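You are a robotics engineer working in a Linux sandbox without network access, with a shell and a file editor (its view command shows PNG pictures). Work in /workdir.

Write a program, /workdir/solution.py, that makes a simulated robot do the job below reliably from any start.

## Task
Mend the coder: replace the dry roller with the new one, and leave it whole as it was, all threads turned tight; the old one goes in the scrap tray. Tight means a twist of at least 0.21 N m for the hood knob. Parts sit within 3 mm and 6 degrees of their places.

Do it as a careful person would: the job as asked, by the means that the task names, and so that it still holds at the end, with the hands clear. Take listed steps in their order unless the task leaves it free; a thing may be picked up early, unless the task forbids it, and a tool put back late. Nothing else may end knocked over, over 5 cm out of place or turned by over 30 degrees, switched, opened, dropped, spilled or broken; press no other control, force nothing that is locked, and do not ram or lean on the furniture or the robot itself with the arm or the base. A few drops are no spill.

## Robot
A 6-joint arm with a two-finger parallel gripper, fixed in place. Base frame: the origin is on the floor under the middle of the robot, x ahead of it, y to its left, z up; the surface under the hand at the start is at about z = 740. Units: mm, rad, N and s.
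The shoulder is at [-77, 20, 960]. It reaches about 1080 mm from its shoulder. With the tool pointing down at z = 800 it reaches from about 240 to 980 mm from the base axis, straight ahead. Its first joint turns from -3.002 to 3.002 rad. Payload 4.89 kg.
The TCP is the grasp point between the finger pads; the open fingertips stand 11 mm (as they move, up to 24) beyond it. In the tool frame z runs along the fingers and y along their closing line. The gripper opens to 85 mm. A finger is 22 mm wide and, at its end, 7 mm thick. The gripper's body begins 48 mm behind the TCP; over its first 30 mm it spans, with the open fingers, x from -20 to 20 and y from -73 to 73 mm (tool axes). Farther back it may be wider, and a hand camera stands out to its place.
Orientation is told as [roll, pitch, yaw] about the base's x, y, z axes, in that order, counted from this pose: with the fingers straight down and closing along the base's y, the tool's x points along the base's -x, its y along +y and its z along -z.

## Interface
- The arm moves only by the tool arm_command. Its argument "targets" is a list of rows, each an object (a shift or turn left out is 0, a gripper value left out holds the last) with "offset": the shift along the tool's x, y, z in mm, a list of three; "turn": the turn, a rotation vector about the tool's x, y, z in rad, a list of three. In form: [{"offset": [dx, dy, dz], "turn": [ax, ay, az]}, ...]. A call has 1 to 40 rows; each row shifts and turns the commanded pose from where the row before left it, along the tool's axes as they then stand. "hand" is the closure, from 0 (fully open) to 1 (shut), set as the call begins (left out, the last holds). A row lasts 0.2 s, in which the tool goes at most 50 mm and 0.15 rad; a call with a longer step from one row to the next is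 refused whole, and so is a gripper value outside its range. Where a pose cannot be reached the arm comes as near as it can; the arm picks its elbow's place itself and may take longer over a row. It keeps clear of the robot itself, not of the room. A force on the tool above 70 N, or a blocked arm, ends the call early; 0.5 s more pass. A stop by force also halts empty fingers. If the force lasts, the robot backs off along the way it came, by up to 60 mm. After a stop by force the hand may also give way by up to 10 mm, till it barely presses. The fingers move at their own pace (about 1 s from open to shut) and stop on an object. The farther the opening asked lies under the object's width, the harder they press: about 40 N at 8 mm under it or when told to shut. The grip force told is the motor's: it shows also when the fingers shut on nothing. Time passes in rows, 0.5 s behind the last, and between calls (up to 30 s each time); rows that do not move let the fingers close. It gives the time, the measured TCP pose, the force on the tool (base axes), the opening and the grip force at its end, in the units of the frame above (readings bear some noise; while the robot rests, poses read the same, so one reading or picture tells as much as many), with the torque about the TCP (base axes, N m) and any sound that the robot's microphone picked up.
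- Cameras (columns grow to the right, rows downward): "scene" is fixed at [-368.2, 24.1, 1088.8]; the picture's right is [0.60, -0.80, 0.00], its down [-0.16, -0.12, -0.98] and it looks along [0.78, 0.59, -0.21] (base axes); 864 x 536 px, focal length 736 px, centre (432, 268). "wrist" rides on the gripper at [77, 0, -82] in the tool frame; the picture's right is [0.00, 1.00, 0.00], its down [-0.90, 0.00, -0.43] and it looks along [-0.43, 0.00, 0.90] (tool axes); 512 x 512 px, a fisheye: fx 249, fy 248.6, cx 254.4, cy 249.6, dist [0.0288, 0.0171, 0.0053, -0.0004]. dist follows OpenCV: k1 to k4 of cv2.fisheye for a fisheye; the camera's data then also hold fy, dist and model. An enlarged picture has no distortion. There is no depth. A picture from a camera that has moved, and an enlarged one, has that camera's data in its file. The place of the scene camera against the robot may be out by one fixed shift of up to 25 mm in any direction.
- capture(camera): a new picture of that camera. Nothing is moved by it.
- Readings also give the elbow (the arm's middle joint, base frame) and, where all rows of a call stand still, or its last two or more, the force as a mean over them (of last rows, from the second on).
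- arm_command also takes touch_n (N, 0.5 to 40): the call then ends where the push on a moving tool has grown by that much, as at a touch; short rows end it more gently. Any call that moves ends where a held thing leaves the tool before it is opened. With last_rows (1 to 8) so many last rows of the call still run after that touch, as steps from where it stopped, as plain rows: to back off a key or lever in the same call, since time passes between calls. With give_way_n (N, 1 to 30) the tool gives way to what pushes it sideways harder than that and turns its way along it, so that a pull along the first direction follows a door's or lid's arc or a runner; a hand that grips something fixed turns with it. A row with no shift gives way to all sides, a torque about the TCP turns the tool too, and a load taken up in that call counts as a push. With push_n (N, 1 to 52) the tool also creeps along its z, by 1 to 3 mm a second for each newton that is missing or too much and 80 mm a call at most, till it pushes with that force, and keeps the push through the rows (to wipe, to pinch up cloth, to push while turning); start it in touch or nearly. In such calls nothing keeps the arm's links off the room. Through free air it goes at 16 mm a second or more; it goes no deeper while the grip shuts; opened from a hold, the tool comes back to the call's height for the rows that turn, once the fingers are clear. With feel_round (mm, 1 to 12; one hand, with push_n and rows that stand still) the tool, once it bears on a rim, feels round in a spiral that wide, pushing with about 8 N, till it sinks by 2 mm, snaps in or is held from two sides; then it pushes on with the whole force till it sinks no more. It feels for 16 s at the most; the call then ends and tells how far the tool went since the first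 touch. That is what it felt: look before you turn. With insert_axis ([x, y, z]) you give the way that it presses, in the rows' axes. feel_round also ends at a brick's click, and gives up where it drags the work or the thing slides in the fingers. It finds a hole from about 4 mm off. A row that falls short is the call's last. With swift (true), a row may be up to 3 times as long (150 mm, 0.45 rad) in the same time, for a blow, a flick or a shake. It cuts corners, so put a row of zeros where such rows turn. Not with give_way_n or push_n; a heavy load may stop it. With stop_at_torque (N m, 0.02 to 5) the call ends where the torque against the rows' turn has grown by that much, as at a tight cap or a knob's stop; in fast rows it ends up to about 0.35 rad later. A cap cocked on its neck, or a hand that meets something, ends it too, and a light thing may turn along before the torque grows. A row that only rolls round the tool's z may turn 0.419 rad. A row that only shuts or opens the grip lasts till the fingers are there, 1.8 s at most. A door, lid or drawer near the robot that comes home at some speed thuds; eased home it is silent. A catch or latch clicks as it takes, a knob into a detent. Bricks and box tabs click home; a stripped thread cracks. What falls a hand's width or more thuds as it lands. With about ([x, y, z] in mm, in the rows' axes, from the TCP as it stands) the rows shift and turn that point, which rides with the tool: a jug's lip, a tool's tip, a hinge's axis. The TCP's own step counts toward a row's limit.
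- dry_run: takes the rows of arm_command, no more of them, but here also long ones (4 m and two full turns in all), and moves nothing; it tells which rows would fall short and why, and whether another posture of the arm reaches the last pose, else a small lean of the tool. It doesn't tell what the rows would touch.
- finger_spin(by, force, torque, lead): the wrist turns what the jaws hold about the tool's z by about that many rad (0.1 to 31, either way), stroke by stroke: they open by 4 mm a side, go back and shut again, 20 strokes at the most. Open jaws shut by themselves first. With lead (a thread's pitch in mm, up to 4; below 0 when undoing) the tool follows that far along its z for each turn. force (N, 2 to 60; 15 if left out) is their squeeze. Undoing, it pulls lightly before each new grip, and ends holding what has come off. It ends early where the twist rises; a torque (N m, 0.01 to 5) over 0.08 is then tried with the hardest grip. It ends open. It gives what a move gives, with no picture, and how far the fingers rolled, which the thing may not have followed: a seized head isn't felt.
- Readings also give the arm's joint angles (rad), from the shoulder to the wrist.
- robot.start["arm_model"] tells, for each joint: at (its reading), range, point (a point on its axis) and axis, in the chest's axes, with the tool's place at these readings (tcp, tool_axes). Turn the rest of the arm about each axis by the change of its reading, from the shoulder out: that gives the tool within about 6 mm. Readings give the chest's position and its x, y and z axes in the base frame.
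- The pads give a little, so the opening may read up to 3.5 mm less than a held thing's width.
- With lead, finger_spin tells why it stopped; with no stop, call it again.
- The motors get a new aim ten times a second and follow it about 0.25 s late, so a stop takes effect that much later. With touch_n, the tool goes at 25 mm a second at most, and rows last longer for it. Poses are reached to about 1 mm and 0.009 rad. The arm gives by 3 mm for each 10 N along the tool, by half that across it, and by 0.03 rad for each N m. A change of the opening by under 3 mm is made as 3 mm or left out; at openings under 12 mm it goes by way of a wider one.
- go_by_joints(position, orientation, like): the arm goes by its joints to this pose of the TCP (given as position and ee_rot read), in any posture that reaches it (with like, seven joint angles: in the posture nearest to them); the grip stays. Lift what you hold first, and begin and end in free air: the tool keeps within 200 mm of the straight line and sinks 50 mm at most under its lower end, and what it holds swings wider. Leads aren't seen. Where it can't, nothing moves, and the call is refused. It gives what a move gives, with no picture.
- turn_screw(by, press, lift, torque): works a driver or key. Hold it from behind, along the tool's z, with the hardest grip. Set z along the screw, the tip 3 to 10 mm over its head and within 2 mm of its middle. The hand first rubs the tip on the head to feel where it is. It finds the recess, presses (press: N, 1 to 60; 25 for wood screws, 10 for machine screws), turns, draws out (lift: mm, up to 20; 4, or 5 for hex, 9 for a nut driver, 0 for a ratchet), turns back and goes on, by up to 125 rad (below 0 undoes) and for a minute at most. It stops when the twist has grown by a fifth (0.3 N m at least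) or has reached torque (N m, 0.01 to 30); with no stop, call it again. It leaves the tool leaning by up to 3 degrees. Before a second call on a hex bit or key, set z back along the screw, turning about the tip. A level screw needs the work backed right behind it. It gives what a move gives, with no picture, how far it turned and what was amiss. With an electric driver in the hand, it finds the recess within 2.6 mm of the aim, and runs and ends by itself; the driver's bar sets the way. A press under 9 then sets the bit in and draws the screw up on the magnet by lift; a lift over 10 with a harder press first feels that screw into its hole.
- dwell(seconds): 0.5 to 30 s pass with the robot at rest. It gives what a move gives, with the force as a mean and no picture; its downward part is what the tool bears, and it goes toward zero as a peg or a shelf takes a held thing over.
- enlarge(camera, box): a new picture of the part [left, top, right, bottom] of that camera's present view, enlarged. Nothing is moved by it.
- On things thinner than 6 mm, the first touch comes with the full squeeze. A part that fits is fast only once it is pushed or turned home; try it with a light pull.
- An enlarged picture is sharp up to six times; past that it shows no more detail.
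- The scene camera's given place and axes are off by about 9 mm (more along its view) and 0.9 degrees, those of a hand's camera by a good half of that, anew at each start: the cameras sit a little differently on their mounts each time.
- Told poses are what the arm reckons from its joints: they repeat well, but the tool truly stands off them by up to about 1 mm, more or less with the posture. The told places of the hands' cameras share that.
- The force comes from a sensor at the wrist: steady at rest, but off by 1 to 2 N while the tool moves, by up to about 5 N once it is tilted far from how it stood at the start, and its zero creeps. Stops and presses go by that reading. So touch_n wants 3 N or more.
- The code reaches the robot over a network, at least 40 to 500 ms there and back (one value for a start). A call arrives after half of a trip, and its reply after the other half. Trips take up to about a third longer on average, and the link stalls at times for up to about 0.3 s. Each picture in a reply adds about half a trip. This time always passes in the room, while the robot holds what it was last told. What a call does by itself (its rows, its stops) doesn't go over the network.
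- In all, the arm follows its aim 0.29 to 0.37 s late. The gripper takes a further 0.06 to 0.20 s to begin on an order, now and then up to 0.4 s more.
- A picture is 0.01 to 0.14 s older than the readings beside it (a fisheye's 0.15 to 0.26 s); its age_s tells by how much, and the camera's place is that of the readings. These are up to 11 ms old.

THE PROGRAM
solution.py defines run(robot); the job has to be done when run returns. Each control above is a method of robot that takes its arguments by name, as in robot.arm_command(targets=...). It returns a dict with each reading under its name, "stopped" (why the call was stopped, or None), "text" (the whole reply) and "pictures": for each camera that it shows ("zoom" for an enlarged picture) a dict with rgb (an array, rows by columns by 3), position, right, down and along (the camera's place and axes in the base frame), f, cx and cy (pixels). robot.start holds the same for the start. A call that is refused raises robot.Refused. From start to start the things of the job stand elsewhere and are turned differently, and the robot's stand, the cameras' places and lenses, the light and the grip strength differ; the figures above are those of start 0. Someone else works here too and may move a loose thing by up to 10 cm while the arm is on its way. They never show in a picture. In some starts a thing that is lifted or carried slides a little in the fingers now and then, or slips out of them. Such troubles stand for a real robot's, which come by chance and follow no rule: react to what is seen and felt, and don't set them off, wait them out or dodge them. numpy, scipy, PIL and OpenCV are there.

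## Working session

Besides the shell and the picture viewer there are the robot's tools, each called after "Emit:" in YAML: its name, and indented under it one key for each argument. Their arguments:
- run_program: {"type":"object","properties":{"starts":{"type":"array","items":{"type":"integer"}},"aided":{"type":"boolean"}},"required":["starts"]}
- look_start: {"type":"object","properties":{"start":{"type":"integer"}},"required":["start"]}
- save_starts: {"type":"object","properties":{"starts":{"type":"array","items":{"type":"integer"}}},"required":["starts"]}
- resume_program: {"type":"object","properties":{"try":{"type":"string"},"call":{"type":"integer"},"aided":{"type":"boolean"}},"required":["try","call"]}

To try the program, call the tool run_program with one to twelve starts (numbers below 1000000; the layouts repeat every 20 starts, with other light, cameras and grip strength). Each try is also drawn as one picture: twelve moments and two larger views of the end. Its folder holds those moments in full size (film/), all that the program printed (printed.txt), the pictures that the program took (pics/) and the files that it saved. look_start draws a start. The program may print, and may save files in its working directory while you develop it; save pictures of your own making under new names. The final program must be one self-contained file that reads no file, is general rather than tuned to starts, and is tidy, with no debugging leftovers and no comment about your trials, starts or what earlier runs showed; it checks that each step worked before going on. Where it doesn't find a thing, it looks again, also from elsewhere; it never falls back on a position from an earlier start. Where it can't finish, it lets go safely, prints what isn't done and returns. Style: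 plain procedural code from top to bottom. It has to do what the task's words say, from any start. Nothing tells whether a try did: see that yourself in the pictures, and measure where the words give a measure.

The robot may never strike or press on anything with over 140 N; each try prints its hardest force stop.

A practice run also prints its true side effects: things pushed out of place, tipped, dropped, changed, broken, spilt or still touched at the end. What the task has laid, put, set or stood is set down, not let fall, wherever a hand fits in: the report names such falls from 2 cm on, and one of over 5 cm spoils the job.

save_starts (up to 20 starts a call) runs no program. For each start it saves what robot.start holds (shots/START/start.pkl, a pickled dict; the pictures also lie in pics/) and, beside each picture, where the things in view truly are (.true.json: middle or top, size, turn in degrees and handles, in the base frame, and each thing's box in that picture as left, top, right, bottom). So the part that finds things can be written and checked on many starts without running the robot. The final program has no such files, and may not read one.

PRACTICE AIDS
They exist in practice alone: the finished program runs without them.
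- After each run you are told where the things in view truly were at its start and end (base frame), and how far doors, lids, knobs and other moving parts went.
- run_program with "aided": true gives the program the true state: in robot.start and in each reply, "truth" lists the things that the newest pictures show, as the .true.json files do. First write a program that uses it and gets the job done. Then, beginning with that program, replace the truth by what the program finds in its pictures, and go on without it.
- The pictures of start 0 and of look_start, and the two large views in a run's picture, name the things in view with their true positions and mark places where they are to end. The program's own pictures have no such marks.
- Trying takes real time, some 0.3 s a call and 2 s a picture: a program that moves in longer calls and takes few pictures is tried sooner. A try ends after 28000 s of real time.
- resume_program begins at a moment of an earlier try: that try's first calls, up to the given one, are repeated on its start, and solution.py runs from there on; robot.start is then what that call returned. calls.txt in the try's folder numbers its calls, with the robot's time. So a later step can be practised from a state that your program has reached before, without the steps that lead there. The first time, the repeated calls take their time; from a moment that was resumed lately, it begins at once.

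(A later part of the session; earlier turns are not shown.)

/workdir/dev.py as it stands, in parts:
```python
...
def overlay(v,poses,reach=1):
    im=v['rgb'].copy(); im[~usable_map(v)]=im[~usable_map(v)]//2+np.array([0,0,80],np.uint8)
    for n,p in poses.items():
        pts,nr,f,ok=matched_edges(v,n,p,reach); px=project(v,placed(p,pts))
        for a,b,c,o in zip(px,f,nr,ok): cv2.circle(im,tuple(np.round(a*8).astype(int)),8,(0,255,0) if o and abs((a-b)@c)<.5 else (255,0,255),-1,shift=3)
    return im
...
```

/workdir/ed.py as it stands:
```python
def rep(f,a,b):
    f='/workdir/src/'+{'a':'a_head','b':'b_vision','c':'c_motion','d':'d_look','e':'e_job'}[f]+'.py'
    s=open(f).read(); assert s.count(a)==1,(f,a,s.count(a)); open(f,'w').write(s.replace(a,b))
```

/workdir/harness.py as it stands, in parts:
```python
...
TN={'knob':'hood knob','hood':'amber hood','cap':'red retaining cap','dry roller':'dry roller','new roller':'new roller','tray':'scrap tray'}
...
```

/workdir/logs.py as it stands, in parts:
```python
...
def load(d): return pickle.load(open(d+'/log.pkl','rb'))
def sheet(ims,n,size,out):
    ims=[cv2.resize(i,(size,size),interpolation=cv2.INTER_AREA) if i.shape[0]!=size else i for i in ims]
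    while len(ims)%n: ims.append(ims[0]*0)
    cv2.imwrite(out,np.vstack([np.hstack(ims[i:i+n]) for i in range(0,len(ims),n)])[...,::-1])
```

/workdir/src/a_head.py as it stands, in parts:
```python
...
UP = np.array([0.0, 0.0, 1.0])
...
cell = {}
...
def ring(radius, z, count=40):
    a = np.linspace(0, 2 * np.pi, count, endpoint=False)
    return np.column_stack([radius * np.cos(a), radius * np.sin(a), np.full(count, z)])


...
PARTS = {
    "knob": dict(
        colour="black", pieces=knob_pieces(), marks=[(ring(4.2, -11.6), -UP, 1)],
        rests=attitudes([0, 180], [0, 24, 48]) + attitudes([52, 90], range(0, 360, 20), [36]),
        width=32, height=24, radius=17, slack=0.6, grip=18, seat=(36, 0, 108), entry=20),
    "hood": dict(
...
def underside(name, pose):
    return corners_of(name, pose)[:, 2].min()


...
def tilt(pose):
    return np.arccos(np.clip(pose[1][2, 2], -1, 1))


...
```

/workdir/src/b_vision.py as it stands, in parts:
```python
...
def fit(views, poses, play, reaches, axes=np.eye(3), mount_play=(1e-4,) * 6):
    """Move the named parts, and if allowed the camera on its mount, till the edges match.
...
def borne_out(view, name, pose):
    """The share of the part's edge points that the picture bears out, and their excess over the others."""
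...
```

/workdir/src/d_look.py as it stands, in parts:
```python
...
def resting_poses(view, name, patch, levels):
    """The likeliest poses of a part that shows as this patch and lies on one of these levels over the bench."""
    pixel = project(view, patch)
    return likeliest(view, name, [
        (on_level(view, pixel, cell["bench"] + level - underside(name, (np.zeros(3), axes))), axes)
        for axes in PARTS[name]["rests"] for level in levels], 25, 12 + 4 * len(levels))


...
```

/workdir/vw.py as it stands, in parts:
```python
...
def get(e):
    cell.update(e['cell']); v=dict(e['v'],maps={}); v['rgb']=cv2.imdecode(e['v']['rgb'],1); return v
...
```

```bash
cd /workdir && cat src/c_motion.py src/d_look.py
```

```text
# ---------------------------------------------------------------- moving

def hand_pose():
    return np.array(cell["reading"]["position"], float), tool_axes(*cell["reading"]["ee_rot"])


def hand_angles():
    """The yaw and the lean that the hand is aimed at."""
    _, lean, yaw = Rotation.from_matrix(cell["aim"][1] @ FINGERS_DOWN).as_euler("xyz")
    return yaw, lean


def held_pose():
    hand = hand_pose()
    return placed(hand, cell["hold"][0]), hand[1] @ cell["hold"][1]


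def crosswise(axes):
    """Whether a part with these axes in the tool's frame lies with top and bottom toward the fingers."""
    return abs(axes[1, 2]) > 0.7


def hold(name, pose):
    """Note how a part sits in the fingers, which set it square to their closing line."""
    hand = hand_pose()
    axes = hand[1].T @ pose[1]
    square = axes[:, 2] * ([0, 1, 0] if crosswise(axes) else [1, 0, 1])
    cell["held"], cell["hold"] = name, (local(hand, pose[0]), swung(axes, square))


def command(call, **arguments):
    """Give the robot an order, and make sure that what was held is still held."""
    reply = cell["reading"] = getattr(cell["robot"], call)(**arguments)
    name = cell["held"]
    if name:
        cell["seen"][name] = held_pose()
        if "left the tool" in reply["text"] or reply["gripper_width"] < cell["span"] - 5:
            cell["held"], cell["aim"] = None, hand_pose()
            raise RuntimeError(f"the {name} slipped out of the fingers")
    return reply


def rows_to(position, yaw, lean, longest=45, widest=0.14):
    """Rows along a straight line, turning the way that keeps the last joint off its ends."""
    start, axes = cell["aim"]
    start_yaw, start_lean = hand_angles()
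    wrist = cell["reading"]["joint angles"][6] + wrapped(heading(position - cell["pivot"]) - heading(start - cell["pivot"]))
    turn = wrist - wrapped(wrist - (yaw - start_yaw))
    count = 1 + int(max(np.linalg.norm(position - start) / longest, np.hypot(turn, lean - start_lean) / widest))
    rows = []
    for share in np.arange(1, count + 1) / count:
        following = tool_axes(0, start_lean + share * (lean - start_lean), start_yaw + share * turn)
        rows.append({"offset": ((position - start) @ axes / count).tolist(),
                     "turn": Rotation.from_matrix(axes.T @ following).as_rotvec().tolist()})
        axes = following
    return rows


def in_reach(path, yaw, lean):
    """Whether the hand can get to each of these points in turn."""
    onward = np.diff(path, axis=0) @ tool_axes(0, lean, yaw)
    rows = rows_to(path[0], yaw, lean, 300, 0.8) + [{"offset": step.tolist()} for step in onward]
    return "would fall short" not in cell["robot"].dry_run(targets=rows)


def move(position, angles=None, longest=45, **options):
    """Go in a straight line. Tells whether a touch that was asked for ended the move."""
    yaw, lean = hand_angles() if angles is None else angles
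    start, axes = cell["aim"][0], tool_axes(0, lean, yaw)
    rows = rows_to(position, yaw, lean, min(longest, 25) if cell["held"] else longest) + [STILL] * 2
    for first in range(0, len(rows), 40):
        reply = command("arm_command", targets=rows[first:first + 40], **options)
        if reply["stopped"]:
            break
    here, way = hand_pose(), unit(position - start)
    twist = Rotation.from_matrix(here[1] @ axes.T).as_rotvec()
    if "touch_n" in options and "as much as was asked" in (reply["stopped"] or ""):
        cell["aim"] = start + way * ((here[0] - start) @ way), axes
        return True
    if reply["stopped"] or np.linalg.norm(here[0] - position) > 8 or np.linalg.norm(twist) > 0.06:
        cell["aim"] = here
        raise RuntimeError(f"the arm stopped short ({reply['stopped']})")
    cell["aim"] = position + 0.5 * (here[0] - position), turned(0.4 * twist) @ axes
    return False


def closure(opening):
    return float(np.clip(1 - opening / 85, 0, 1))


def set_fingers(opening):
    return command("arm_command", targets=[STILL], hand=closure(opening))["gripper_width"]


def approach(position, angles, **options):
    """Go to a place in the air, or as near to it as the arm reaches."""
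    outward = unit((position - cell["pivot"]) * [1, 1, 0])
    for nearer in (0, 30, 60, 100, 150, 220, 300, -100):
        if in_reach([position - nearer * outward], *angles):
            return move(position - nearer * outward, angles, **options)
    raise RuntimeError("the arm does not reach that far")


def rise():
    """Go up to where the hand can travel."""
    if cell["aim"][0][2] < cell["bench"] + TRAVEL_HEIGHT - 5:
        approach(at_height(cell["aim"][0], TRAVEL_HEIGHT), hand_angles())


def hover(point, height=TRAVEL_HEIGHT, yaw=None, **options):
    """Go over a point with the fingers down. With each new attempt the camera looks from another side."""
    rise()
    if yaw is None:
        yaw = cell["facing"] + (0, 0.9, -0.9, 1.8, -1.8)[cell["attempt"] % 5]
    approach(at_height(point, height), (yaw, 0), **options)


def felt_top(name, pose, force=4):
    """The height of a part's top, by a touch of the shut fingers from above."""
    top = pose[0] + UP * (PARTS[name]["height"] / 2 + finger_reach(0))
    move(at_height(top, TRAVEL_HEIGHT), hand=1.0)
    if not move(top - 15 * UP, longest=10, touch_n=force):
        raise RuntimeError(f"the fingers do not find the top of the {name}")
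    height = hand_pose()[0][2] - finger_reach(0)
    rise()
    return height


# ---------------------------------------------------------------- looking

def wide_view():
    return as_view(cell["robot"].capture(camera="wrist")["pictures"]["wrist"], cell["reading"])


def close_view(point, radius):
    """An enlarged picture of what lies round a point, or the whole one if that takes up most of it."""
    first, hand = cell["first view"], hand_pose()
    lens = dict(first, position=placed(hand, local(first["tool"], first["position"])),
                axes=hand[1] @ first["tool"][1].T @ first["axes"])
    middle, size = project(lens, point), np.array(first["rgb"].shape[1::-1])
    half = max(40, lens["f"] * radius / np.linalg.norm(point - lens["position"]))
    if half > 130 or np.linalg.norm(middle - size / 2) + half > size.min() / 2:
        return wide_view()
    box = [int(edge) for edge in np.concatenate([middle - half, middle + half])]
    return as_view(cell["robot"].enlarge(camera="wrist", box=box)["pictures"]["zoom"], cell["reading"])


def twins(name, pose):
    """The pose, and those that are easily taken for it: the knob's with its lobes between, the cap's reversed."""
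    turns = {"knob": [UP * 0.42, UP * -0.42], "cap": [[np.pi, 0, 0]]}.get(name, [])
    return [pose] + [(pose[0], pose[1] @ turned(turn)) for turn in turns]


def seen_again(name, pose):
    """The part's pose if it still is about where it was, else None."""
    view = close_view(pose[0], PARTS[name]["radius"] + 25)
    level, loose = (4, 4, 0.2, 0.002, 0.002, 0.15), (4, 4, 4, 0.1, 0.1, 0.15)
    for play, least in ((level, 0.75), (loose, 0.75), (level, 0.5)):
        found = best_fit(view, name, twins(name, pose), play, 5, least=least)
        if found:
            return found
    return None


def resting_poses(view, name, patch, levels):
    """The likeliest poses of a part that shows as this patch and lies on one of these levels over the bench."""
    pixel = project(view, patch)
    return likeliest(view, name, [
        (on_level(view, pixel, cell["bench"] + level - underside(name, (np.zeros(3), axes))), axes)
        for axes in PARTS[name]["rests"] for level in levels], 25, 12 + 4 * len(levels))


def sighted(name):
    """The part's pose as the camera finds it from here, else None."""
    part, last = PARTS[name], cell["seen"].get(name)
    found = last and seen_again(name, last)
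    if found:
        return found
    near, reach = (last or cell["coder"])[0], 4 + part["radius"] / 7
    spots = sorted(patches(wide_view(), name, cell["bench"] + 0.7 * part["height"]), key=lambda spot: apart(spot, near))
    views = []
    for spot in spots[:8]:
        views.append(close_view(spot, part["radius"] + 35))
        guesses = resting_poses(views[-1], name, spot, [0])
        found = best_fit(views[-1], name, guesses, (8, 8, 0.2, 0.002, 0.002, 0.3), reach, least=0.75)
        if found:
            return found
    for spot, view in zip(spots[:4], views):
        guesses = resting_poses(view, name, spot, [0, 36, 70, 96] if apart(spot, cell["coder"][0]) < 150 else [0])
        found = best_fit(view, name, guesses, (8, 8, 8, 0.3, 0.3, 0.3), reach)
        if found:
            return found
    return None


def locate(name):
    """Look for a part where it last was, then from above all round the coder. Ends over it."""
    around = [(0, -60), (220, -60), (-220, -60), (0, -280), (320, 60), (-320, 60), (280, -280), (-280, -280)]
    lookouts = [(placed(cell["coder"], [x, y, 0]), SURVEY_HEIGHT) for x, y in around]
    if name in cell["seen"]:
        lookouts.insert(0, (cell["seen"][name][0], TRAVEL_HEIGHT))
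    for point, height in lookouts:
        hover(point, height, **({} if cell["held"] else {"hand": 0.0}))
        pose = sighted(name)
        if pose and (height > TRAVEL_HEIGHT or apart(pose[0], point) > 20):
            cell["seen"][name] = pose
            hover(pose[0])
            pose = sighted(name)
        if pose:
            cell["seen"][name] = pose
            return pose
        cell["seen"].pop(name, None)
    raise RuntimeError(f"the {name} is nowhere to be seen")


def check_hold():
    """Measure how the part sits in the fingers. Tells whether the picture showed it."""
    name, (middle, axes), tool = cell["held"], held_pose(), hand_pose()[1]
    view = close_view(middle, PARTS[name]["radius"] + 25)
    found = best_fit(view, name, twins(name, (middle, axes)), (3, 1, 4, 0.002, 0.02, 0.2), 5, tool, 0.72)
    if not found:
        guesses = [guess for x, z, swing in itertools.product(range(-10, 11, 5), range(-15, 16, 5), (0, -0.2, 0.2, -0.4, 0.4))
                   for guess in twins(name, (middle + tool @ [x, 0, z], turned(tool[:, 1] * swing) @ axes))]
        guesses = [(middle, axes)] + likeliest(view, name, guesses, 0, 12)
        found = best_fit(view, name, guesses, (5, 1, 5, 0.002, 0.1, 0.2), 5, tool, 0.6)
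    if found:
        hold(name, found)
    return bool(found)


def bench_room(name=None, pose=None):
    """A grid of points on the bench, and how far each is from anything but bare bench and this part."""
    view = wide_view()
    bare = bare_bench(view)
    if name:
        halo = 12 * view["f"] / np.linalg.norm(pose[0] - view["position"])
        bare |= cv2.dilate(drawn(view, name, pose)[0], disc(halo)) > 0
    grid, bare = from_above(view, bare, cell["bench"])
    bare = cv2.morphologyEx(bare, cv2.MORPH_CLOSE, disc(2))
    return grid, 2 * (cv2.distanceTransform(bare, cv2.DIST_L2, 5) - cv2.distanceTransform(1 - bare, cv2.DIST_L2, 5))


def crowding(grid, room, hand, opening):
    """How near the fingers, the gripper's body, the camera and the wrist would come to other things."""
    side = opening / 2
    points = placed(hand, np.vstack([
        block((-11, 11), (-side - 5, side + 5), (20,)), block((0,), (-side - 25, side + 25), (-20,)),
        block((-20, 20), (-73, 73), (-55,)), block((70, 100), (-15, 15), (-65,)), block((-40, 40), (0,), (-150, -240, -330))]))
    gaps = sampled(room, ((points - grid[0, 0]) / 2)[None, :, 1::-1])[0]
    crowded = np.exp(-(np.maximum(gaps, -40) + 0.4 * (points[:, 2] - cell["bench"])) / 15).sum()
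    points = placed(hand, np.vstack([
        block((-11, 0, 11), (-side - 8, -side, side, side + 8), (finger_reach(opening), 0)),
        block((-14, 0, 14), (-side - 30, -side - 15, side + 15, side + 30), (-25,)),
        block((-20, 0, 20), np.linspace(-73, 73, 15), (-48,)), block(np.linspace(30, 100, 8), np.linspace(-20, 20, 5), (-62,))]))
    return crowded + np.clip(8 - coder_gaps(points).min(), 0, 20) ** 2 / 8


def coder_in_view(view, patch):
    """The poses of hood and knob, if the coder stands at this amber patch."""
    guesses = [(at_height(patch, PARTS["hood"]["seat"][2]), axes) for axes in attitudes([0], range(0, 360, 10))]
    hood = best_fit(view, "hood", likeliest(view, "hood", guesses, 35, 6), (10, 10, 10, 0.002, 0.002, 0.3), 8)
    for axes in ([hood[1], hood[1] @ turned(UP * np.pi)] if hood else []):
        middle = placed((hood[0], axes), np.subtract(PARTS["knob"]["seat"], PARTS["hood"]["seat"]))
        knob = best_fit(view, "knob", twins("knob", (middle, axes)), (4, 4, 4, 0.002, 0.002, 0.3), 5)
        if knob:
            return {"hood": (hood[0], axes), "knob": knob}
    return None


def search_coder():
    """Look where the scene camera has something amber, then all along the bench."""
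    scene = as_view(cell["robot"].capture(camera="scene")["pictures"]["scene"])
    _, _, stats, middles = cv2.connectedComponentsWithStats(coloured(scene, "amber").astype(np.uint8))
    largest = np.argsort(-stats[1:, cv2.CC_STAT_AREA])[:2]
    lookouts = [on_level(scene, middles[1 + label], cell["bench"] + 66) for label in largest]
    lookouts = [point for point in lookouts if 350 < apart(point, cell["pivot"]) < 1100]
    lookouts += [cell["pivot"] + turned(UP * angle) @ [650, 0, 0] for angle in (1.4, 0.9, 0.45, 0, -0.45, -0.9, -1.4)]
    for point in lookouts:
        outward = unit((point - cell["pivot"]) * [1, 1, 0])
        hover(point - 70 * outward, SURVEY_HEIGHT, heading(outward), hand=0.0)
        view = wide_view()
        cell["white"] = bench_colour(view)
        for patch in patches(view, "hood", cell["bench"] + 96):
            for yaw in heading(patch - cell["pivot"]) + np.array([0, 0.8, -0.8]):
                hover(patch, SURVEY_HEIGHT, yaw)
                poses = coder_in_view(close_view(patch, 130), patch)
                if poses:
                    return poses
    raise RuntimeError("the coder is nowhere to be seen")


def measure_coder():
    """Find the coder, and from three views of it and a touch, its place and the camera's place on its mount."""
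    cell["mount"] = np.zeros(6)
    (middle, axes), views = search_coder()["hood"], []
    for yaw in heading(axes[:, 0]) + np.array([np.pi, 0, np.pi / 2]):
        hover(middle + turned(UP * yaw) @ [40, 0, 0], yaw=yaw)
        views.append(close_view(middle + 30 * UP, 85))
    near, far = coder_in_view(views[0], middle), coder_in_view(views[1], middle)
    if not near or not far:
        raise RuntimeError("the coder is not made out from close by")
    poses = {name: (at_height((near[name][0] + far[name][0]) / 2, PARTS[name]["seat"][2]), near[name][1]) for name in near}
    cell["mount"][:3] = (poses["hood"][0] - near["hood"][0]) @ views[0]["axes"]
    for touched in (False, True):
        poses = {name: (at_height(pose[0], PARTS[name]["seat"][2]), turned(UP * heading(pose[1][:, 0])))
                 for name, pose in poses.items()}
        poses, cell["mount"] = fit(views, poses, (5, 5, 1e-4, 1e-4, 1e-4, 0.1), (5, 3, 3, 2, 1, 1, 0.6),
                                   mount_play=(6, 6, 6, 0.012, 0.012, 0.012))
        if min(np.mean([borne_out(view, name, poses[name])[0] for view in views]) for name in poses) < GOOD_FIT:
            raise RuntimeError("the views of the coder do not agree")
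        if not touched:
            cell["bench"] = felt_top("knob", poses["knob"]) - PARTS["knob"]["seat"][2] - PARTS["knob"]["height"] / 2
    axes = poses["hood"][1]
    origins = [poses[name][0] - axes @ PARTS[name]["seat"] for name in poses]
    cell["coder"], cell["facing"] = (np.mean(origins, axis=0), axes), heading(axes[:, 1])
    cell["seen"] = {name: seat_pose(name) for name in ("hood", "cap", "dry roller")} | {"knob": poses["knob"]}
```

```bash
cd /workdir && cat src/e_job.py; cat harness.py drop.py lg.sh
```

```text
# ---------------------------------------------------------------- handling parts

def open_width(span):
    return min(85, span + 24)


def fingertips(axes, span):
    """How far the fingertips reach below the TCP when they hold something that wide."""
    return -(block((-11, 11), (0,), (finger_reach(span),)) @ axes.T)[:, 2].min()


def grip_point(name, pose, axes):
    """The TCP's place to grip a part: the part short of the palm, the fingertips short of what it rests on."""
    x, _, z = local((pose[0], axes), corners_of(name, pose)).T
    point = pose[0] - max(PARTS[name]["grip"], -z[np.abs(x) < 20].min() - 6) * axes[:, 2]
    lowest = point[2] - fingertips(axes, breadth(name, pose, axes[:, 1]))
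    return point + axes[:, 2] * max(0, underside(name, pose) + 2 - lowest) / axes[2, 2]


def upright_lean(name, axes):
    """The lean that sets a part upright which has these axes in the tool's frame.

    A hood held crosswise is stood on end, from where the next grip can right it.
    """
    if name == "dry roller" or (crosswise(axes) and name != "hood"):
        return 0.0
    x, _, z = FINGERS_DOWN @ axes[:, 0 if crosswise(axes) else 2]
    lean = -np.arctan2(x, z)
    lean = (lean + 1.2) % np.pi - 1.2 if name == "new roller" or crosswise(axes) else (lean + 2.4) % (2 * np.pi) - 2.4
    return lean if abs(lean) > 0.025 else 0.0


def seat_yaw(name):
    """The yaw at which the fingers pass the print wheel and the stud; it is reversed with each new attempt."""
    return cell["facing"] if name == "knob" else heading(cell["coder"][1][:, 0]) + np.pi * (cell["attempt"] % 2)


def choose_grip(name, pose):
    """The hand's yaw and lean to take a part: in reach, clear of other things, and fit to set it upright."""
    if on_seat(name, pose):
        return seat_yaw(name), 0
    if name == "hood":
        yaws = heading(pose[1][:, 0 if abs(pose[1][2, 0]) < 0.8 else 2]) + np.radians([0, 180])
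    elif np.sin(tilt(pose)) > 0.15:
        yaws = heading(pose[1][:, 2]) + np.radians([0, 180, 90, 270] if np.sin(tilt(pose)) > 0.95 else [0, 180])
    else:
        yaws = cell["facing"] + np.radians(np.arange(0, 360, 7.5))
    grid, room = bench_room(name, pose)
    options = []
    for yaw, lean in itertools.product(yaws, (0, -0.3, -0.55, 0.3)):
        axes = tool_axes(0, lean, yaw)
        point, held = grip_point(name, pose, axes), axes.T @ pose[1]
        needed = upright_lean(name, held)
        cost = crowding(grid, room, (point, axes), open_width(breadth(name, pose, axes[:, 1])))
        cost += 0.05 * abs(wrapped(yaw - cell["facing"])) + 2 * abs(lean)
        cost += 5 * abs(needed - np.clip(needed, *LEAN_RANGE)) + 6 * (crosswise(held) and name != "dry roller")
        cost += sum(5 for other in cell["in vain"] if abs(wrapped(yaw - other)) < 0.2)
        options.append((cost, yaw, lean, point, axes[:, 2]))
    for _, yaw, lean, point, way in sorted(options, key=lambda option: option[0]):
        if in_reach([at_height(point - 70 * way, TRAVEL_HEIGHT), point - 70 * way, point, at_height(point, TRAVEL_HEIGHT)], yaw, lean):
            cell["in vain"].append(yaw)
            return yaw, lean
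    raise RuntimeError(f"the {name} is out of reach")


def straddle(name, pose):
    """Bring the open fingers down round a part, looking at it on the way. Gives its pose."""
    yaw, lean = choose_grip(name, pose)
    axes = tool_axes(0, lean, yaw)
    cell["span"] = breadth(name, pose, axes[:, 1])
    move(at_height(grip_point(name, pose, axes) - 70 * axes[:, 2], TRAVEL_HEIGHT), (yaw, lean), hand=closure(open_width(cell["span"])))
    for back in (70, 35, 0):
        if move(grip_point(name, pose, axes) - back * axes[:, 2], (yaw, lean), longest=10, touch_n=4):
            raise RuntimeError(f"the hand touched something on its way to the {name}")
        found = seen_again(name, pose)
        cell["seen"][name] = found or pose
        if not found or abs((found[0] - hand_pose()[0]) @ axes[:, 1]) > 7 or found[1][:, 2] @ pose[1][:, 2] < 0.9:
            raise RuntimeError(f"the {name} does not lie as it did")
        if abs(lean) < 0.4 or np.linalg.norm(found[0] - pose[0]) > 6:
            pose = found
    return pose


def spin_knob(way, **options):
    """Turn the knob on its stud until finger_spin names a reason to stop. Gives that reply."""
    seat, start = seat_pose("knob")[0], hand_pose()[0][2]
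    turns = 0
    for _ in range(7):
        reply = command("finger_spin", by=25 * way, force=20, lead=THREAD_PITCH * way, **options)
        cell["aim"] = hand_pose()
        if reply["stopped"] or "stopped:" in reply["text"]:
            return reply
        turns += float(reply["fingers rolled"]) / (2 * np.pi)
        lift = np.clip(start - turns * THREAD_PITCH - seat[2] - PARTS["knob"]["grip"], 0, THREAD_LENGTH)
        move(seat + UP * (PARTS["knob"]["grip"] + lift), (hand_angles()[0], 0))
    raise RuntimeError("the knob turns without end")


def take(name, pose):
    """Grip a part and lift it; the knob is first turned off its stud."""
    pose = straddle(name, pose)
    if name == "knob" and on_seat(name, pose):
        depth = hand_pose()[0][2] - pose[0][2]
        spin_knob(-1)
        pose = hand_pose()[0] - UP * depth, hand_pose()[1] @ FINGERS_DOWN @ turned(UP * np.pi / 2)
    else:
        set_fingers(cell["span"] - 8)
    if abs(cell["reading"]["gripper_width"] - cell["span"]) > 4:
        set_fingers(open_width(cell["span"]))
        raise RuntimeError(f"the fingers did not close on the {name}")
    hold(name, pose)
    cell["in vain"] = []
    cell["set down"].discard(name)
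    move(cell["aim"][0] + 20 * UP, longest=5)
    rise()


def release():
    cell["set down"].add(cell["held"])
    cell["held"] = None
    set_fingers(open_width(cell["span"]))
    rise()


def resting_hand(point, height, yaw):
    """The TCP's place and the lean that rest the held part, as upright as they can, at that height over the bench."""
    name, (middle, held) = cell["held"], cell["hold"]
    lean = np.clip(upright_lean(name, held), *LEAN_RANGE)
    axes = tool_axes(0, lean, yaw)
    below = max(-underside(name, (axes @ middle, axes @ held)), fingertips(axes, cell["span"]))
    return at_height(point - axes @ middle, height + below), lean


def lower_onto(point, height, yaw):
    """Set the held part down on something at that height over the bench."""
    name = cell["held"]
    for clear in (None, 25, -8):
        rest, lean = resting_hand(point, height, yaw)
        if clear is None:
            move(at_height(rest, TRAVEL_HEIGHT), (yaw, lean))
        elif move(rest + clear * UP, (yaw, lean), longest=10, touch_n=4):
            if hand_pose()[0][2] > rest[2] + 12:
                raise RuntimeError(f"something is in the way of the {name}")
            middle, axes = held_pose()
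            if abs(axes[2, 2]) > 0.9:
                axes = swung(axes, UP)
            cell["seen"][name] = at_height(middle, height - underside(name, (np.zeros(3), axes))), axes
            return release()
        check_hold()
    raise RuntimeError(f"the {name} came to no rest")


def park():
    """Set the held part down on a bare spot of the bench before the coder."""
    name = cell["held"]
    hover(cell["coder"][0], yaw=cell["facing"])
    check_hold()
    grid, room = bench_room()
    x, y, _ = np.moveaxis(local(cell["coder"], grid), -1, 0)
    cost = np.hypot(x, y) + 6 * np.maximum(PARTS[name]["radius"] + 70 - room, 0) + 1000 * (y > -100)
    best = np.unravel_index(cost.argmin(), cost.shape)
    if room[best] < PARTS[name]["radius"] + 15:
        raise RuntimeError(f"there is no room on the bench for the {name}")
    options = []
    for turn in np.radians(np.arange(-165, 181, 15)):
        yaw = cell["facing"] + turn
        rest, lean = resting_hand(grid[best], 0, yaw)
        cost = crowding(grid, room, (rest, tool_axes(0, lean, yaw)), open_width(cell["span"]))
        options.append((cost + 0.1 * abs(turn), yaw, lean, rest))
    for _, yaw, lean, rest in sorted(options, key=lambda option: option[0]):
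        if in_reach([at_height(rest, TRAVEL_HEIGHT), rest], yaw, lean):
            return lower_onto(grid[best], 0, yaw)
    raise RuntimeError(f"the arm does not reach the free spot for the {name}")


def seating_pose(name):
    """The TCP's place, and the hand's yaw and lean, that put the held part on its seat."""
    if not check_hold():
        raise RuntimeError(f"the picture does not show how the {name} sits in the fingers")
    middle, axes = cell["hold"]
    lean = upright_lean(name, axes)
    if crosswise(axes) or abs(lean) > 0.15 or abs(middle[0]) > 8 or not -4 < middle[2] - PARTS[name]["grip"] < 10:
        raise RuntimeError(f"the {name} needs a new grip")
    yaw = seat_yaw(name)
    if name == "hood":
        yaw = heading(cell["coder"][1][:, 0]) - heading(tool_axes(0, lean, 0) @ axes[:, 0])
    rest = seat_pose(name)[0] + UP * (THREAD_LENGTH if name == "knob" else 0)
    return rest - tool_axes(0, lean, yaw) @ middle, (yaw, lean)


def seat(name):
    """Lower the held part onto its seat, feeling round for it if need be, and let go once it is down."""
    entry = UP * PARTS[name]["entry"]
    goal, angles = seating_pose(name)
    move(at_height(goal, TRAVEL_HEIGHT), angles)
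    for _ in range(3):
        for _ in range(3):
            move(goal + entry, angles, longest=20)
            goal, angles = seating_pose(name)
            if apart(hand_pose()[0], goal) < 0.8:
                break
        move(goal + entry, angles)
        move(goal - 5 * UP, angles, longest=10, touch_n=5)
        if hand_pose()[0][2] > goal[2] + 1.8:
            command("arm_command", targets=[STILL] * 5, push_n=12, feel_round=5)
            cell["aim"] = hand_pose()
        if hand_pose()[0][2] < goal[2] + 2.5:
            cell["held"] = None
            set_fingers(open_width(cell["span"]))
            return
        move(cell["aim"][0] * [1, 1, 0] + UP * (goal + entry)[2], longest=10)
    raise RuntimeError(f"the {name} does not go onto its seat")


# ---------------------------------------------------------------- the steps of the job

def take_off(name):
    pose = locate(name)
    x, y, _ = local(cell["coder"], pose[0])
    if abs(x) < 110 + PARTS[name]["radius"] and abs(y) < 55 + PARTS[name]["radius"]:
        take(name, pose)
        park()


def in_tray(pose, tray):
    return (np.abs(local(tray, pose[0])) < [55, 40, 22]).all()


def scrap(name):
    """Put a part into the scrap tray, unless it was set down there, and see that it lies there."""
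    for last in (False, True):
        tray, pose = locate("tray"), locate(name)
        if in_tray(pose, tray) and name in cell["set down"]:
            return
        if last:
            raise RuntimeError(f"the {name} does not lie in the tray")
        take(name, pose)
        tray = locate("tray")
        across = heading(tray[1][:, 1])
        lower_onto(tray[0], 4, across if np.cos(across - cell["facing"]) > 0 else across + np.pi)


def tighten_knob():
    """Screw the knob down from where it stands on the stud."""
    move(seat_pose("knob")[0] + UP * (PARTS["knob"]["grip"] + THREAD_LENGTH), (cell["facing"], 0))
    if "rose to the torque" not in spin_knob(1, torque=TIGHT)["text"]:
        raise RuntimeError("the knob did not come tight")


def put_on(name):
    """Put a part on its seat, and check by eye and by touch that it is home."""
    take(name, locate(name))
    seat(name)
    if name == "knob":
        tighten_knob()
    rise()
    hover(seat_pose(name)[0], yaw=hand_angles()[0], hand=0.0)
    cell["seen"][name] = seat_pose(name)
    pose = sighted(name)
    if not pose or not on_seat(name, pose):
        raise RuntimeError(f"the {name} is not on its seat")
    cell["seen"][name] = pose
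    if "roller" not in name:
        high = felt_top(name, pose, 12 if name == "cap" else 4) - seat_pose(name)[0][2] - PARTS[name]["height"] / 2
        if high > 1.5:
            raise RuntimeError(f"the {name} stands {high:.1f} mm too high")


def persist(step, *arguments):
    """Try a step till it works, each time with an empty hand. Tells whether it did."""
    for cell["attempt"] in range(ATTEMPTS):
        try:
            rise()
            if cell["held"]:
                park()
            step(*arguments)
            return True
        except (RuntimeError, cell["robot"].Refused) as mishap:
            print(f"Trying again: {mishap}.")
    return False


def hands_clear():
    """Leave the hand open and high. What could not be parked is lowered where it is."""
    if cell["held"]:
        move(at_height(cell["aim"][0], 20), longest=10, touch_n=4)
        release()
    rise()
    set_fingers(85)


def run(robot):
    start = robot.start
    chest = np.array(start["chest position"], float), np.array(start["chest axes"], float).T
    cell.update({"robot": robot, "reading": start, "bench": 740.0, "mount": np.zeros(6), "held": None, "seen": {},
                 "in vain": [], "set down": set(), "pivot": placed(chest, start["arm_model"]["point"][0]),
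                 "first view": as_view(start["pictures"]["wrist"], start)})
    cell["aim"] = hand_pose()
    steps = [("find the coder", measure_coder),
             ("unscrew the knob", take_off, "knob"),
             ("lift the hood off", take_off, "hood"),
             ("pull the cap off", take_off, "cap"),
             ("put the dry roller into the scrap tray", scrap, "dry roller"),
             ("put the new roller on", put_on, "new roller"),
             ("press the cap on", put_on, "cap"),
             ("put the hood on", put_on, "hood"),
             ("screw the knob tight", put_on, "knob")]
    while steps and persist(*steps[0][1:]):
        steps.pop(0)
    persist(rise)
    try:
        hands_clear()
    except (RuntimeError, robot.Refused) as mishap:
        print(f"The hand may not be clear: {mishap}.")
    print("Not done: " + "; ".join(step[0] for step in steps) + "." if steps else "The coder is mended.")


# ======== development harness
import sys,time,pickle,io,warnings; warnings.filterwarnings('ignore',message='Gimbal')
_run=run
TN={'knob':'hood knob','hood':'amber hood','cap':'red retaining cap','dry roller':'dry roller','new roller':'new roller','tray':'scrap tray'}
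_log=None; _views=[]; _n=[0]; _tr=[None]
def _p(*a): print(*a,file=_log,flush=True)
def _f(x):
    if isinstance(x,tuple) and len(x)==2 and getattr(x[1],'shape',None)==(3,3): return f"{x[0].round(1)}{np.degrees(Rotation.from_matrix(x[1]).as_euler('ZYZ' if x[1][2,2]<.9999 else 'ZYX')).round(1)}"
    if isinstance(x,dict): return 'view' if 'rgb' in x else str({k:_f(v) for k,v in x.items()})
    if isinstance(x,(list,tuple)): return '['+','.join(_f(v) for v in x[:3])+']'
    if isinstance(x,(float,np.floating)): return f'{x:.2f}'
    if isinstance(x,np.ndarray): return str(x.round(2)) if x.size<7 else 'arr'
    return str(x)
class _R:
    def __init__(s,r): s.r=r; s.start=r.start; s.Refused=r.Refused
    def __getattr__(s,name):
        def f(**kw):
            r=getattr(s.r,name)(**kw); _n[0]+=1
            if 'position' in r:
                extra=[l for l in r['text'].split('\n') if l.split(':')[0] not in ('time','position','ee_rot','ft_force','mean force','torque','gripper_width','grasp_force','joint angles','elbow','chest position','chest axes',"joints allow a turn about the tool's z of")]
                _p('     ',_n[0],name,{k:(round(v,2) if isinstance(v,float) else v) for k,v in kw.items() if k!='targets'},'t',r['time'],r['position'],r['ee_rot'],'F',r.get('mean force',r['ft_force']),'T',r['torque'],'w',r['gripper_width'],'j7',r['joint angles'][6],[e.replace('the force on the tool changed by as much as was asked; the commanded pose now lies on the row\'s line, as far along as the tool got','TOUCH')[:250] for e in extra] or '')
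            elif name=='dry_run':
                if 'would fall short' in r: _p('     ',_n[0],'dry_run short')
            else:
                _tr[0]=r.get('truth')
                _p('     ',_n[0],name,kw.get('box',''),'truth',[(t['name'][:9],t['centre'],t['yaw'],t['tilt']) for t in r.get('truth',[]) if 'centre' in t and t['name']!='leaflet'] or '')
            return r
        return f
def _trace(name):
    g=globals()[name]
    def f(*a,**k):
        if name not in('best_fit','borne_out','seen_again','check_hold','felt_top','choose_grip','seating_pose','sighted','patches'): _p(name,*[_f(x) for x in a if not callable(x)])
        t=time.time()
        try: r=g(*a,**k)
        except RuntimeError as e: _p('!!',name,e); raise
        if name=='best_fit':
            v=a[0]
            e=[e for e in _views if e['v']['rgb'] is v['rgb']][-1]
            e['fits'].append((a[1],a[2],a[3:],r))
            _p('   fit',e['n'],a[1],len(a[2]),'from',_f(a[2][0]) if a[2] else '','->',_f(r),_f(borne_out(v,a[1],r)[0]) if r else '',f'{time.time()-t:.1f}s')
        elif name=='check_hold': _p('   hold',r,cell['hold'][0].round(1),'lean',round(np.degrees(upright_lean(cell['held'],cell['hold'][1])),1))
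        elif name in('felt_top','choose_grip','seating_pose','patches'): _p('  ',name,'->',_f(r) if name!='patches' else [p.round().tolist() for p in r])
        elif name=='measure_coder': _p('   coder',_f(cell['coder']),cell['mount'].round(3))
        return r
    globals()[name]=f
for _name in 'best_fit check_hold felt_top choose_grip seating_pose patches locate take park seat lower_onto put_on take_off scrap measure_coder tighten_knob'.split(): _trace(_name)
_as_view=as_view
def as_view(picture,reading=None):
    v=_as_view(picture,reading)
    if reading is not None and 'white' in cell: _views.append(dict(n=_n[0],v={k:x for k,x in v.items() if k!='maps'},fits=[],truth=_tr[0],cell={k:cell.get(k) for k in('mount','white','bench','coder','held','hold','facing')}))
    return v
def run(robot):
    global _log
    np.set_printoptions(precision=2,suppress=True,linewidth=200)
    _log=open('log.txt','w')
    try: _run(_R(robot))
    except Exception as e:
        import traceback; _p('!! CRASH',traceback.format_exc()); print('CRASH',repr(e)[:100])
    finally:
        for e in _views: e['v']['rgb']=cv2.imencode('.jpg',e['v']['rgb'],[1,97])[1]
        pickle.dump(_views,open('views.pkl','wb'))


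# ======== drop test: lets go of a carried part at random
import random,os
_rnd=random.Random(os.urandom(8)); _drops=[]
DROP={'knob':.25,'hood':.12,'cap':.25,'dry roller':.4,'new roller':.5}; MAXDROPS=3
_ga=_R.__getattr__
def _ga2(s,name):
    f=_ga(s,name)
    def g(**kw):
        n=cell.get('held')
        if name=='arm_command' and n and 'touch_n' not in kw and len(_drops)<MAXDROPS and n not in _drops:
            way=sum(np.hypot(*t['offset'][:2]) for t in kw['targets'])
            if way>90 and _rnd.random()<DROP[n]:
                _drops.append(n); k=_rnd.randint(1,max(1,len(kw['targets'])-4)); T=kw['targets']
                f(targets=T[:k])
                f(targets=T[k:k+3],hand=closure(min(85,cell['span']+10)))
                r=f(targets=[STILL],hand=closure(cell['span']-8)); _p('!! DROPPED',n,r['position'])
                return r
        return f(**kw)
    return g
_R.__getattr__=_ga2
#!/bin/bash
sed 's/truth.*//' $1/log.txt | grep -v "enlarge\|capture" | awk '/arm_command/ && !/TOUCH|heard|feel|stopped|left/ {next} {print}' | cut -c1-${2:-220}
```

```bash
cd /workdir && cat t18.py t17.py t19.py vw.py ed.py; ls runs | tail -30
```

```text
import sys,glob; A=sys.argv[1:]; sys.argv=['','runs/020_start13']
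exec(open('vw.py').read().split("if __name__")[0]); exec(open('src/c_motion.py').read()); exec(open('src/d_look.py').read())
ims=[]
for a in A:
    d,k,n=a.split(':'); e=[e for e in pickle.load(open('runs/'+d+'/views.pkl','rb')) if e['n']==int(k)][0]; v=get(e)
    t=[t for t in e['truth'] if t['name']==TN[n] and 'centre' in t][0]; c=np.array(t['centre'])
    G=resting_poses(v,n,c+[3,-4,0],[0,36,70,96] if n=='hood' else [0])
    P=[fit([v],{n:g},(8,8,8,.3,.3,.3),(5,3,2,1,.6))[0][n] for g in G]; R=[borne_out(v,n,p) for p in P]; i=np.argmax([r[0] for r in R])
    print(a,[int(np.degrees(tilt(g))) for g in G],R[i],P[i][0]-c,np.degrees(tilt(P[i])))
    ims.append(overlay(v,{n:P[i]})); ims.append(np.dstack([coloured(v,PARTS[n]['colour'])*255]*3).astype(np.uint8))
sheet(ims,4,380,'w/a.png')
# offline: run the first-sight search on every logged close view in which a part lies free and the search was used
import sys,glob; pat=sys.argv[1]; sys.argv=['','runs/020_start13']
exec(open('vw.py').read().split("if __name__")[0]); exec(open('src/c_motion.py').read()); exec(open('src/d_look.py').read())
seen=set()
for d in sorted(glob.glob(pat)):
    for e in pickle.load(open(d+'/views.pkl','rb')):
        if not e['cell'].get('coder') or not e['fits'] or e['cell']['held']: continue
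        n=e['fits'][0][0]; t=[t for t in e['truth'] or [] if t['name']==TN[n] and 'centre' in t]
        if not t or t[0]['centre'][2]>795 and t[0]['tilt']<5: continue
        t=t[0]; v=get(e); c=np.array(t['centre']); dist=np.linalg.norm(c-v['position']); px=project(v,c)
        key=(d,n,tuple(c//5),t['tilt'],dist//100)
        if key in seen or dist<215 or np.abs(px-256).max()>120 or n=='tray' or (t['tilt']==0 and n!='hood' and np.random.rand()<.7): continue
        seen.add(key); t0=time.time()
        spot=c+[3,-4,0]; reach=4+PARTS[n]['radius']/7
        f=best_fit(v,n,resting_poses(v,n,spot,[0]),(8,8,.2,.002,.002,.3),reach,least=.75); how='level'
        if not f: f=best_fit(v,n,resting_poses(v,n,spot,[0,36,70,96] if apart(spot,cell['coder'][0])<150 else [0]),(8,8,8,.3,.3,.3),reach); how='loose'
        tl=np.degrees(tilt(f)) if f else -1; dt=min(abs(tl-t['tilt']),abs(180-tl-t['tilt']) if 'roller' in n else 999)
        bad=not f or dt>8 or np.linalg.norm(f[0]-c)>5 or (n=='hood' and t['tilt']==0 and abs(wrapped(heading(f[1][:,0])-np.radians(t['yaw'])))>.1)
        if bad or t['tilt']>0: print('BAD' if bad else 'ok ',d[9:],e['n'],n,int(dist),'true tilt',t['tilt'],how,round(tl),(f[0]-c).round(1) if f else '',round(float(borne_out(v,n,f)[0]),2) if f else '',f'{time.time()-t0:.1f}s')
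print(len(seen))
import sys,glob; sys.argv=['','runs/020_start13']
exec(open('vw.py').read().split("if __name__")[0]); exec(open('src/c_motion.py').read()); exec(open('src/d_look.py').read())
C=[]
for d,lo,hi,n in (('020_start1',165,185,'dry roller'),('020_start6',426,427,'dry roller'),('020_start14',193,230,'new roller')):
    for e in pickle.load(open('runs/'+d+'/views.pkl','rb')):
        if lo<=e['n']<=hi and e['fits'] and e['fits'][0][0]==n:
            v=get(e); t=[t for t in e['truth'] if t['name']==TN[n] and 'centre' in t][0]
            f=[f[3] for f in e['fits'] if f[3]]; g=f[-1] if f else resting_poses(v,n,np.array(t['centre']),[0])[0]
            C.append((e,v,n,g))
for prof in ([(17.2,15.5),(18,14.7)],[(16.5,15),(18,13.5)],[(16,15),(17.4,14.4),(18,13)],[(17,15),(18,14)],[(16,15.5),(17.4,14.9),(18,13.5)],[(15.5,15),(17.3,14.3),(18,12.5)]):
    out=[];ims=[]
    for e,v,n,g in C:
        cell.update(e['cell']); PARTS[n]['pieces']=[lathe(*prof,*[(r,-z) for r,z in prof]),lathe((9,-16),(9,16))][:1]
        p=fit([v],{n:g},(3,3,1,.05,.05,.1),(3,2,1,.6,.6))[0][n]; out.append(round(float(borne_out(v,n,p)[0]),2))
    print(prof,out,np.mean(out).round(3))
exec(open('/workdir/dev.py').read())
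import sys
d=sys.argv[1]; W=pickle.load(open(d+'/views.pkl','rb'))
def get(e):
    cell.update(e['cell']); v=dict(e['v'],maps={}); v['rgb']=cv2.imdecode(e['v']['rgb'],1); return v
if __name__=='__main__':
  want=[int(a) for a in sys.argv[2:]]; ims=[]
  for e in W:
    if e['n'] not in want: continue
    v=get(e)
    if not e['fits']: ims.append(overlay(v,{})); continue
    n,G,a,r=e['fits'][-1]
    if r is None:
        reaches=[x for x in (12,8,5,3,2,1,.6) if x<=a[1]]
        P=[fit([v],{n:g},a[0],reaches,*a[2:])[0][n] for g in G] or [None]; r=max(P,key=lambda p:borne_out(v,n,p)[0]) if G else None
    im=overlay(v,{n:r} if r else {}); cv2.putText(im,f"{e['n']} {n} {borne_out(v,n,r)[0] if r else 0:.2f} {'' if e['fits'][-1][3] else 'FAILED'}",(5,25),0,.7,(255,0,0),2); ims.append(im)
  sheet(ims,min(3,len(ims)),512,'w/a.png')
def rep(f,a,b):
    f='/workdir/src/'+{'a':'a_head','b':'b_vision','c':'c_motion','d':'d_look','e':'e_job'}[f]+'.py'
    s=open(f).read(); assert s.count(a)==1,(f,a,s.count(a)); open(f,'w').write(s.replace(a,b))
018_start1
018_start10
018_start12
018_start17
018_start19
018_start7
019_start0
019_start1
019_start11
019_start13
019_start14
019_start2
019_start3
019_start4
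019_start5
019_start6
019_start8
019_start9
020_start0
020_start1
020_start11
020_start13
020_start14
020_start2
020_start3
020_start4
020_start5
020_start6
020_start8
020_start9
```

```bash
cd /workdir && cat dev.py; python t18.py 020_start13:250:knob 020_start2:49:knob
```

```text
import glob,pickle,time
exec(open('/workdir/src/a_head.py').read()); exec(open('/workdir/src/b_vision.py').read())
from logs import *
np.set_printoptions(precision=2,suppress=True,linewidth=200)
cell['mount']=np.zeros(6); cell['bench']=740.
TN={'knob':'hood knob','hood':'amber hood','cap':'red retaining cap','dry roller':'dry roller','new roller':'new roller','tray':'scrap tray'}
def V(e): return as_view(e['pic'],dict(position=e['pos'],ee_rot=Rotation.from_matrix(e['R']@FINGERS_DOWN).as_euler('xyz'),gripper_width=e['w']))
def T(e,n):
    t=e['truth'][TN[n]]; return np.array(t['centre']),turned(UP*np.radians(t['yaw']))
def overlay(v,poses,reach=1):
    im=v['rgb'].copy(); im[~usable_map(v)]=im[~usable_map(v)]//2+np.array([0,0,80],np.uint8)
    for n,p in poses.items():
        pts,nr,f,ok=matched_edges(v,n,p,reach); px=project(v,placed(p,pts))
        for a,b,c,o in zip(px,f,nr,ok): cv2.circle(im,tuple(np.round(a*8).astype(int)),8,(0,255,0) if o and abs((a-b)@c)<.5 else (255,0,255),-1,shift=3)
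    return im
def setup(d,L,M=None):
    cell['mount']=np.zeros(6) if M is None else M[d]; cell['white']=bench_colour(V(L[0])); c=T(L[0],'hood'); cell['coder']=(c[0]*[1,1,0]+UP*740,c[1])
def TT(L,i,n):
    while TN[n] not in L[i]['truth']: i-=1
    p=T(L[i],n)
    return (p[0],p[1]@turned(UP*np.radians(-18))) if n=='knob' else p
def rv(A,B): return np.degrees(Rotation.from_matrix(B@A.T).as_rotvec())
020_start13:250:knob [0, 180, 52, 52, 51, 52, 52, 52, 51, 90, 52, 52, 52, 51, 0, 52] (np.float64(0.9042553191489362), np.int64(67)) [ -2.07   0.37 -10.38] 7.774624855465041
020_start2:49:knob [0, 52, 180, 52, 51, 179, 52, 51, 52, 51, 51, 52, 52, 52, 52, 51] (np.float64(0.9042553191489362), np.int64(67)) [ 0.74 -0.06 -9.01] 9.083325395017585
```

View /workdir/w/a.png

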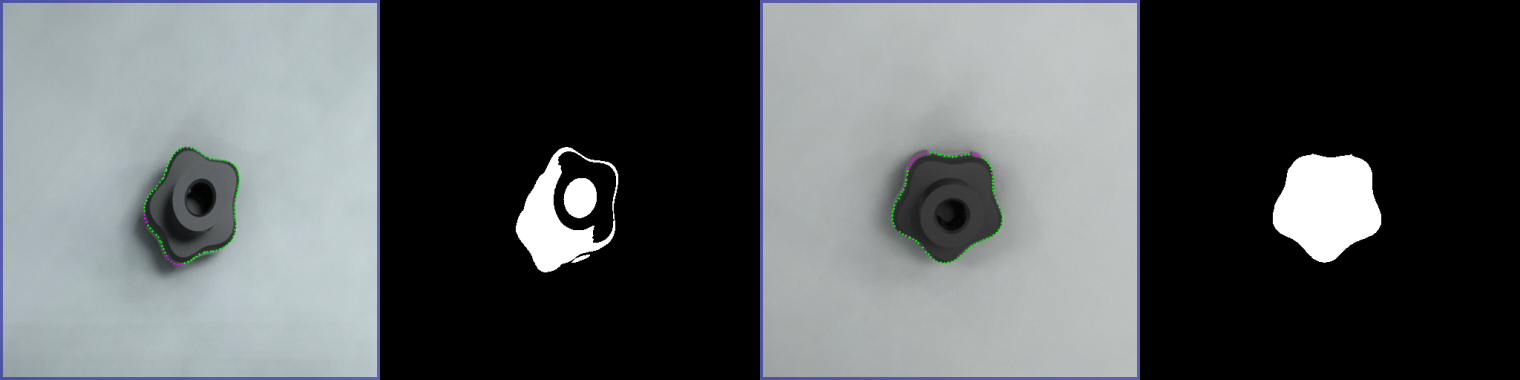

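```bash
cd /workdir && cat > t20.py <<'E'
import sys,glob; A=sys.argv[1:]; sys.argv=['','runs/020_start13']
exec(open('vw.py').read().split("if __name__")[0]); exec(open('src/c_motion.py').read()); exec(open('src/d_look.py').read())
ims=[]
for r in (4.2,5.2):
  PARTS['knob']['marks']=[(ring(r,-12),-UP,1)]
  for a in A:
    d,k,n=a.split(':'); e=[e for e in pickle.load(open('runs/'+d+'/views.pkl','rb')) if e['n']==int(k)][0]; v=get(e)
    t=[t for t in e['truth'] if t['name']==TN[n] and 'centre' in t][0]; c=np.array(t['centre'])
    G=[g for g in resting_poses(v,n,c+[3,-4,0],[0]) if tilt(g)>3]
    P=[fit([v],{n:g},(8,8,.2,.002,.002,.3),(5,3,2,1,.6))[0][n] for g in G]; R=[borne_out(v,n,p) for p in P]; i=np.argmax([r[0] for r in R])
    print(a,R,P[i][0]-c,np.degrees(tilt(P[i])))
    ims.append(cv2.resize(overlay(v,{n:P[i]})[150:400,130:380],(512,512)))
sheet(ims,4,380,'w/a.png')
E
python t20.py 020_start13:250:knob 020_start2:49:knob
```

```text
020_start13:250:knob [(np.float64(0.6495726495726496), np.int64(-6))] [-1.    0.36 -0.58] 179.99517342025942
020_start2:49:knob [(np.float64(0.7295081967213115), np.int64(23)), (np.float64(0.7377049180327869), np.int64(26))] [-0.19 -0.44  0.02] 179.99787692671993
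020_start13:250:knob [(np.float64(0.7804878048780488), np.int64(42))] [-1.05  0.33 -0.59] 179.98724270985184
020_start2:49:knob [(np.float64(0.728), np.int64(23)), (np.float64(0.7380952380952381), np.int64(27))] [-0.14 -0.4   0.01] 179.99158797526806
```

View /workdir/w/a.png

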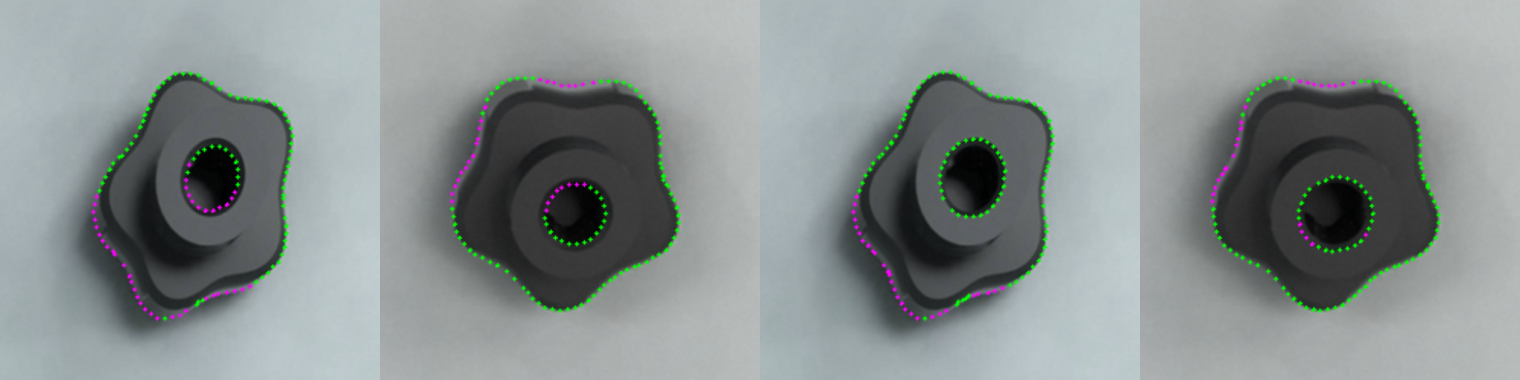

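```bash
cd /workdir && cat > e5.py <<'E'
from ed import rep
rep('a','marks=[(ring(4.2, -11.6), -UP, 1)]','marks=[(ring(5.1, -12), -UP, 1)]')
rep('b','''    rated = [(*borne_out(view, name, pose), pose) for pose in poses]
    good = [(excess + 8 * (pose is poses[0]), pose) for share, excess, pose in rated if share > least]
    return max(good, key=lambda pair: pair[0])[1] if good else None''','''    good = []
    for pose in poses:
        share, excess = borne_out(view, name, pose)
        sunk = max(0, cell["bench"] - 2 - underside(name, pose))
        if share > least:
            good.append((excess + 8 * (pose is poses[0]) - 10 * sunk, pose))
    return max(good, key=lambda pair: pair[0])[1] if good else None''')
rep('d','''    """The pose, and those that are easily taken for it: the knob's with its lobes between, the cap's reversed."""
    turns = {"knob": [UP * 0.42, UP * -0.42], "cap": [[np.pi, 0, 0]]}.get(name, [])''','''    """The pose, and those that are easily taken for it: upside down, or with the lobes between."""
    turns = {"knob": [UP * 0.42, UP * -0.42, [np.pi, 0, 0]], "cap": [[np.pi, 0, 0]]}.get(name, [])''')
E
python e5.py
sed -i "s/f=\[f\[3\] for f in e\['fits'\] if f\[3\]\]; g=f\[-1\] if f else resting_poses(v,n,np.array(t\['centre'\]),\[0\])\[0\]/f=[f[3] for f in e['fits'] if f[3]] or resting_poses(v,n,np.array(t['centre']),[0])[:1]\n            if not f: continue\n            g=f[-1]/" t19.py
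python t19.py
```

```text
[(17.2, 15.5), (18, 14.7)] [0.99, 0.92, 0.91, 0.84, 0.82, 0.62, 0.73, 0.77, 0.8, 0.81, 0.82, 0.87, 0.94, 0.81] 0.832
[(16.5, 15), (18, 13.5)] [0.87, 0.79, 0.81, 0.84, 0.95, 0.83, 0.68, 0.75, 0.93, 0.92, 0.93, 0.82, 0.63, 0.93] 0.834
[(16, 15), (17.4, 14.4), (18, 13)] [0.88, 0.76, 0.85, 0.86, 0.91, 0.88, 0.67, 0.8, 0.93, 0.92, 0.94, 0.81, 0.65, 0.93] 0.842
[(17, 15), (18, 14)] [0.98, 0.92, 0.91, 0.88, 0.93, 0.73, 0.66, 0.87, 0.95, 0.93, 0.93, 0.95, 0.94, 0.93] 0.894
[(16, 15.5), (17.4, 14.9), (18, 13.5)] [0.99, 0.92, 0.91, 0.88, 0.88, 0.87, 0.68, 0.88, 0.81, 0.83, 0.85, 0.89, 0.94, 0.85] 0.87
[(15.5, 15), (17.3, 14.3), (18, 12.5)] [0.91, 0.71, 0.76, 0.73, 0.82, 0.84, 0.63, 0.6, 0.93, 0.92, 0.94, 0.65, 0.61, 0.94] 0.785
```

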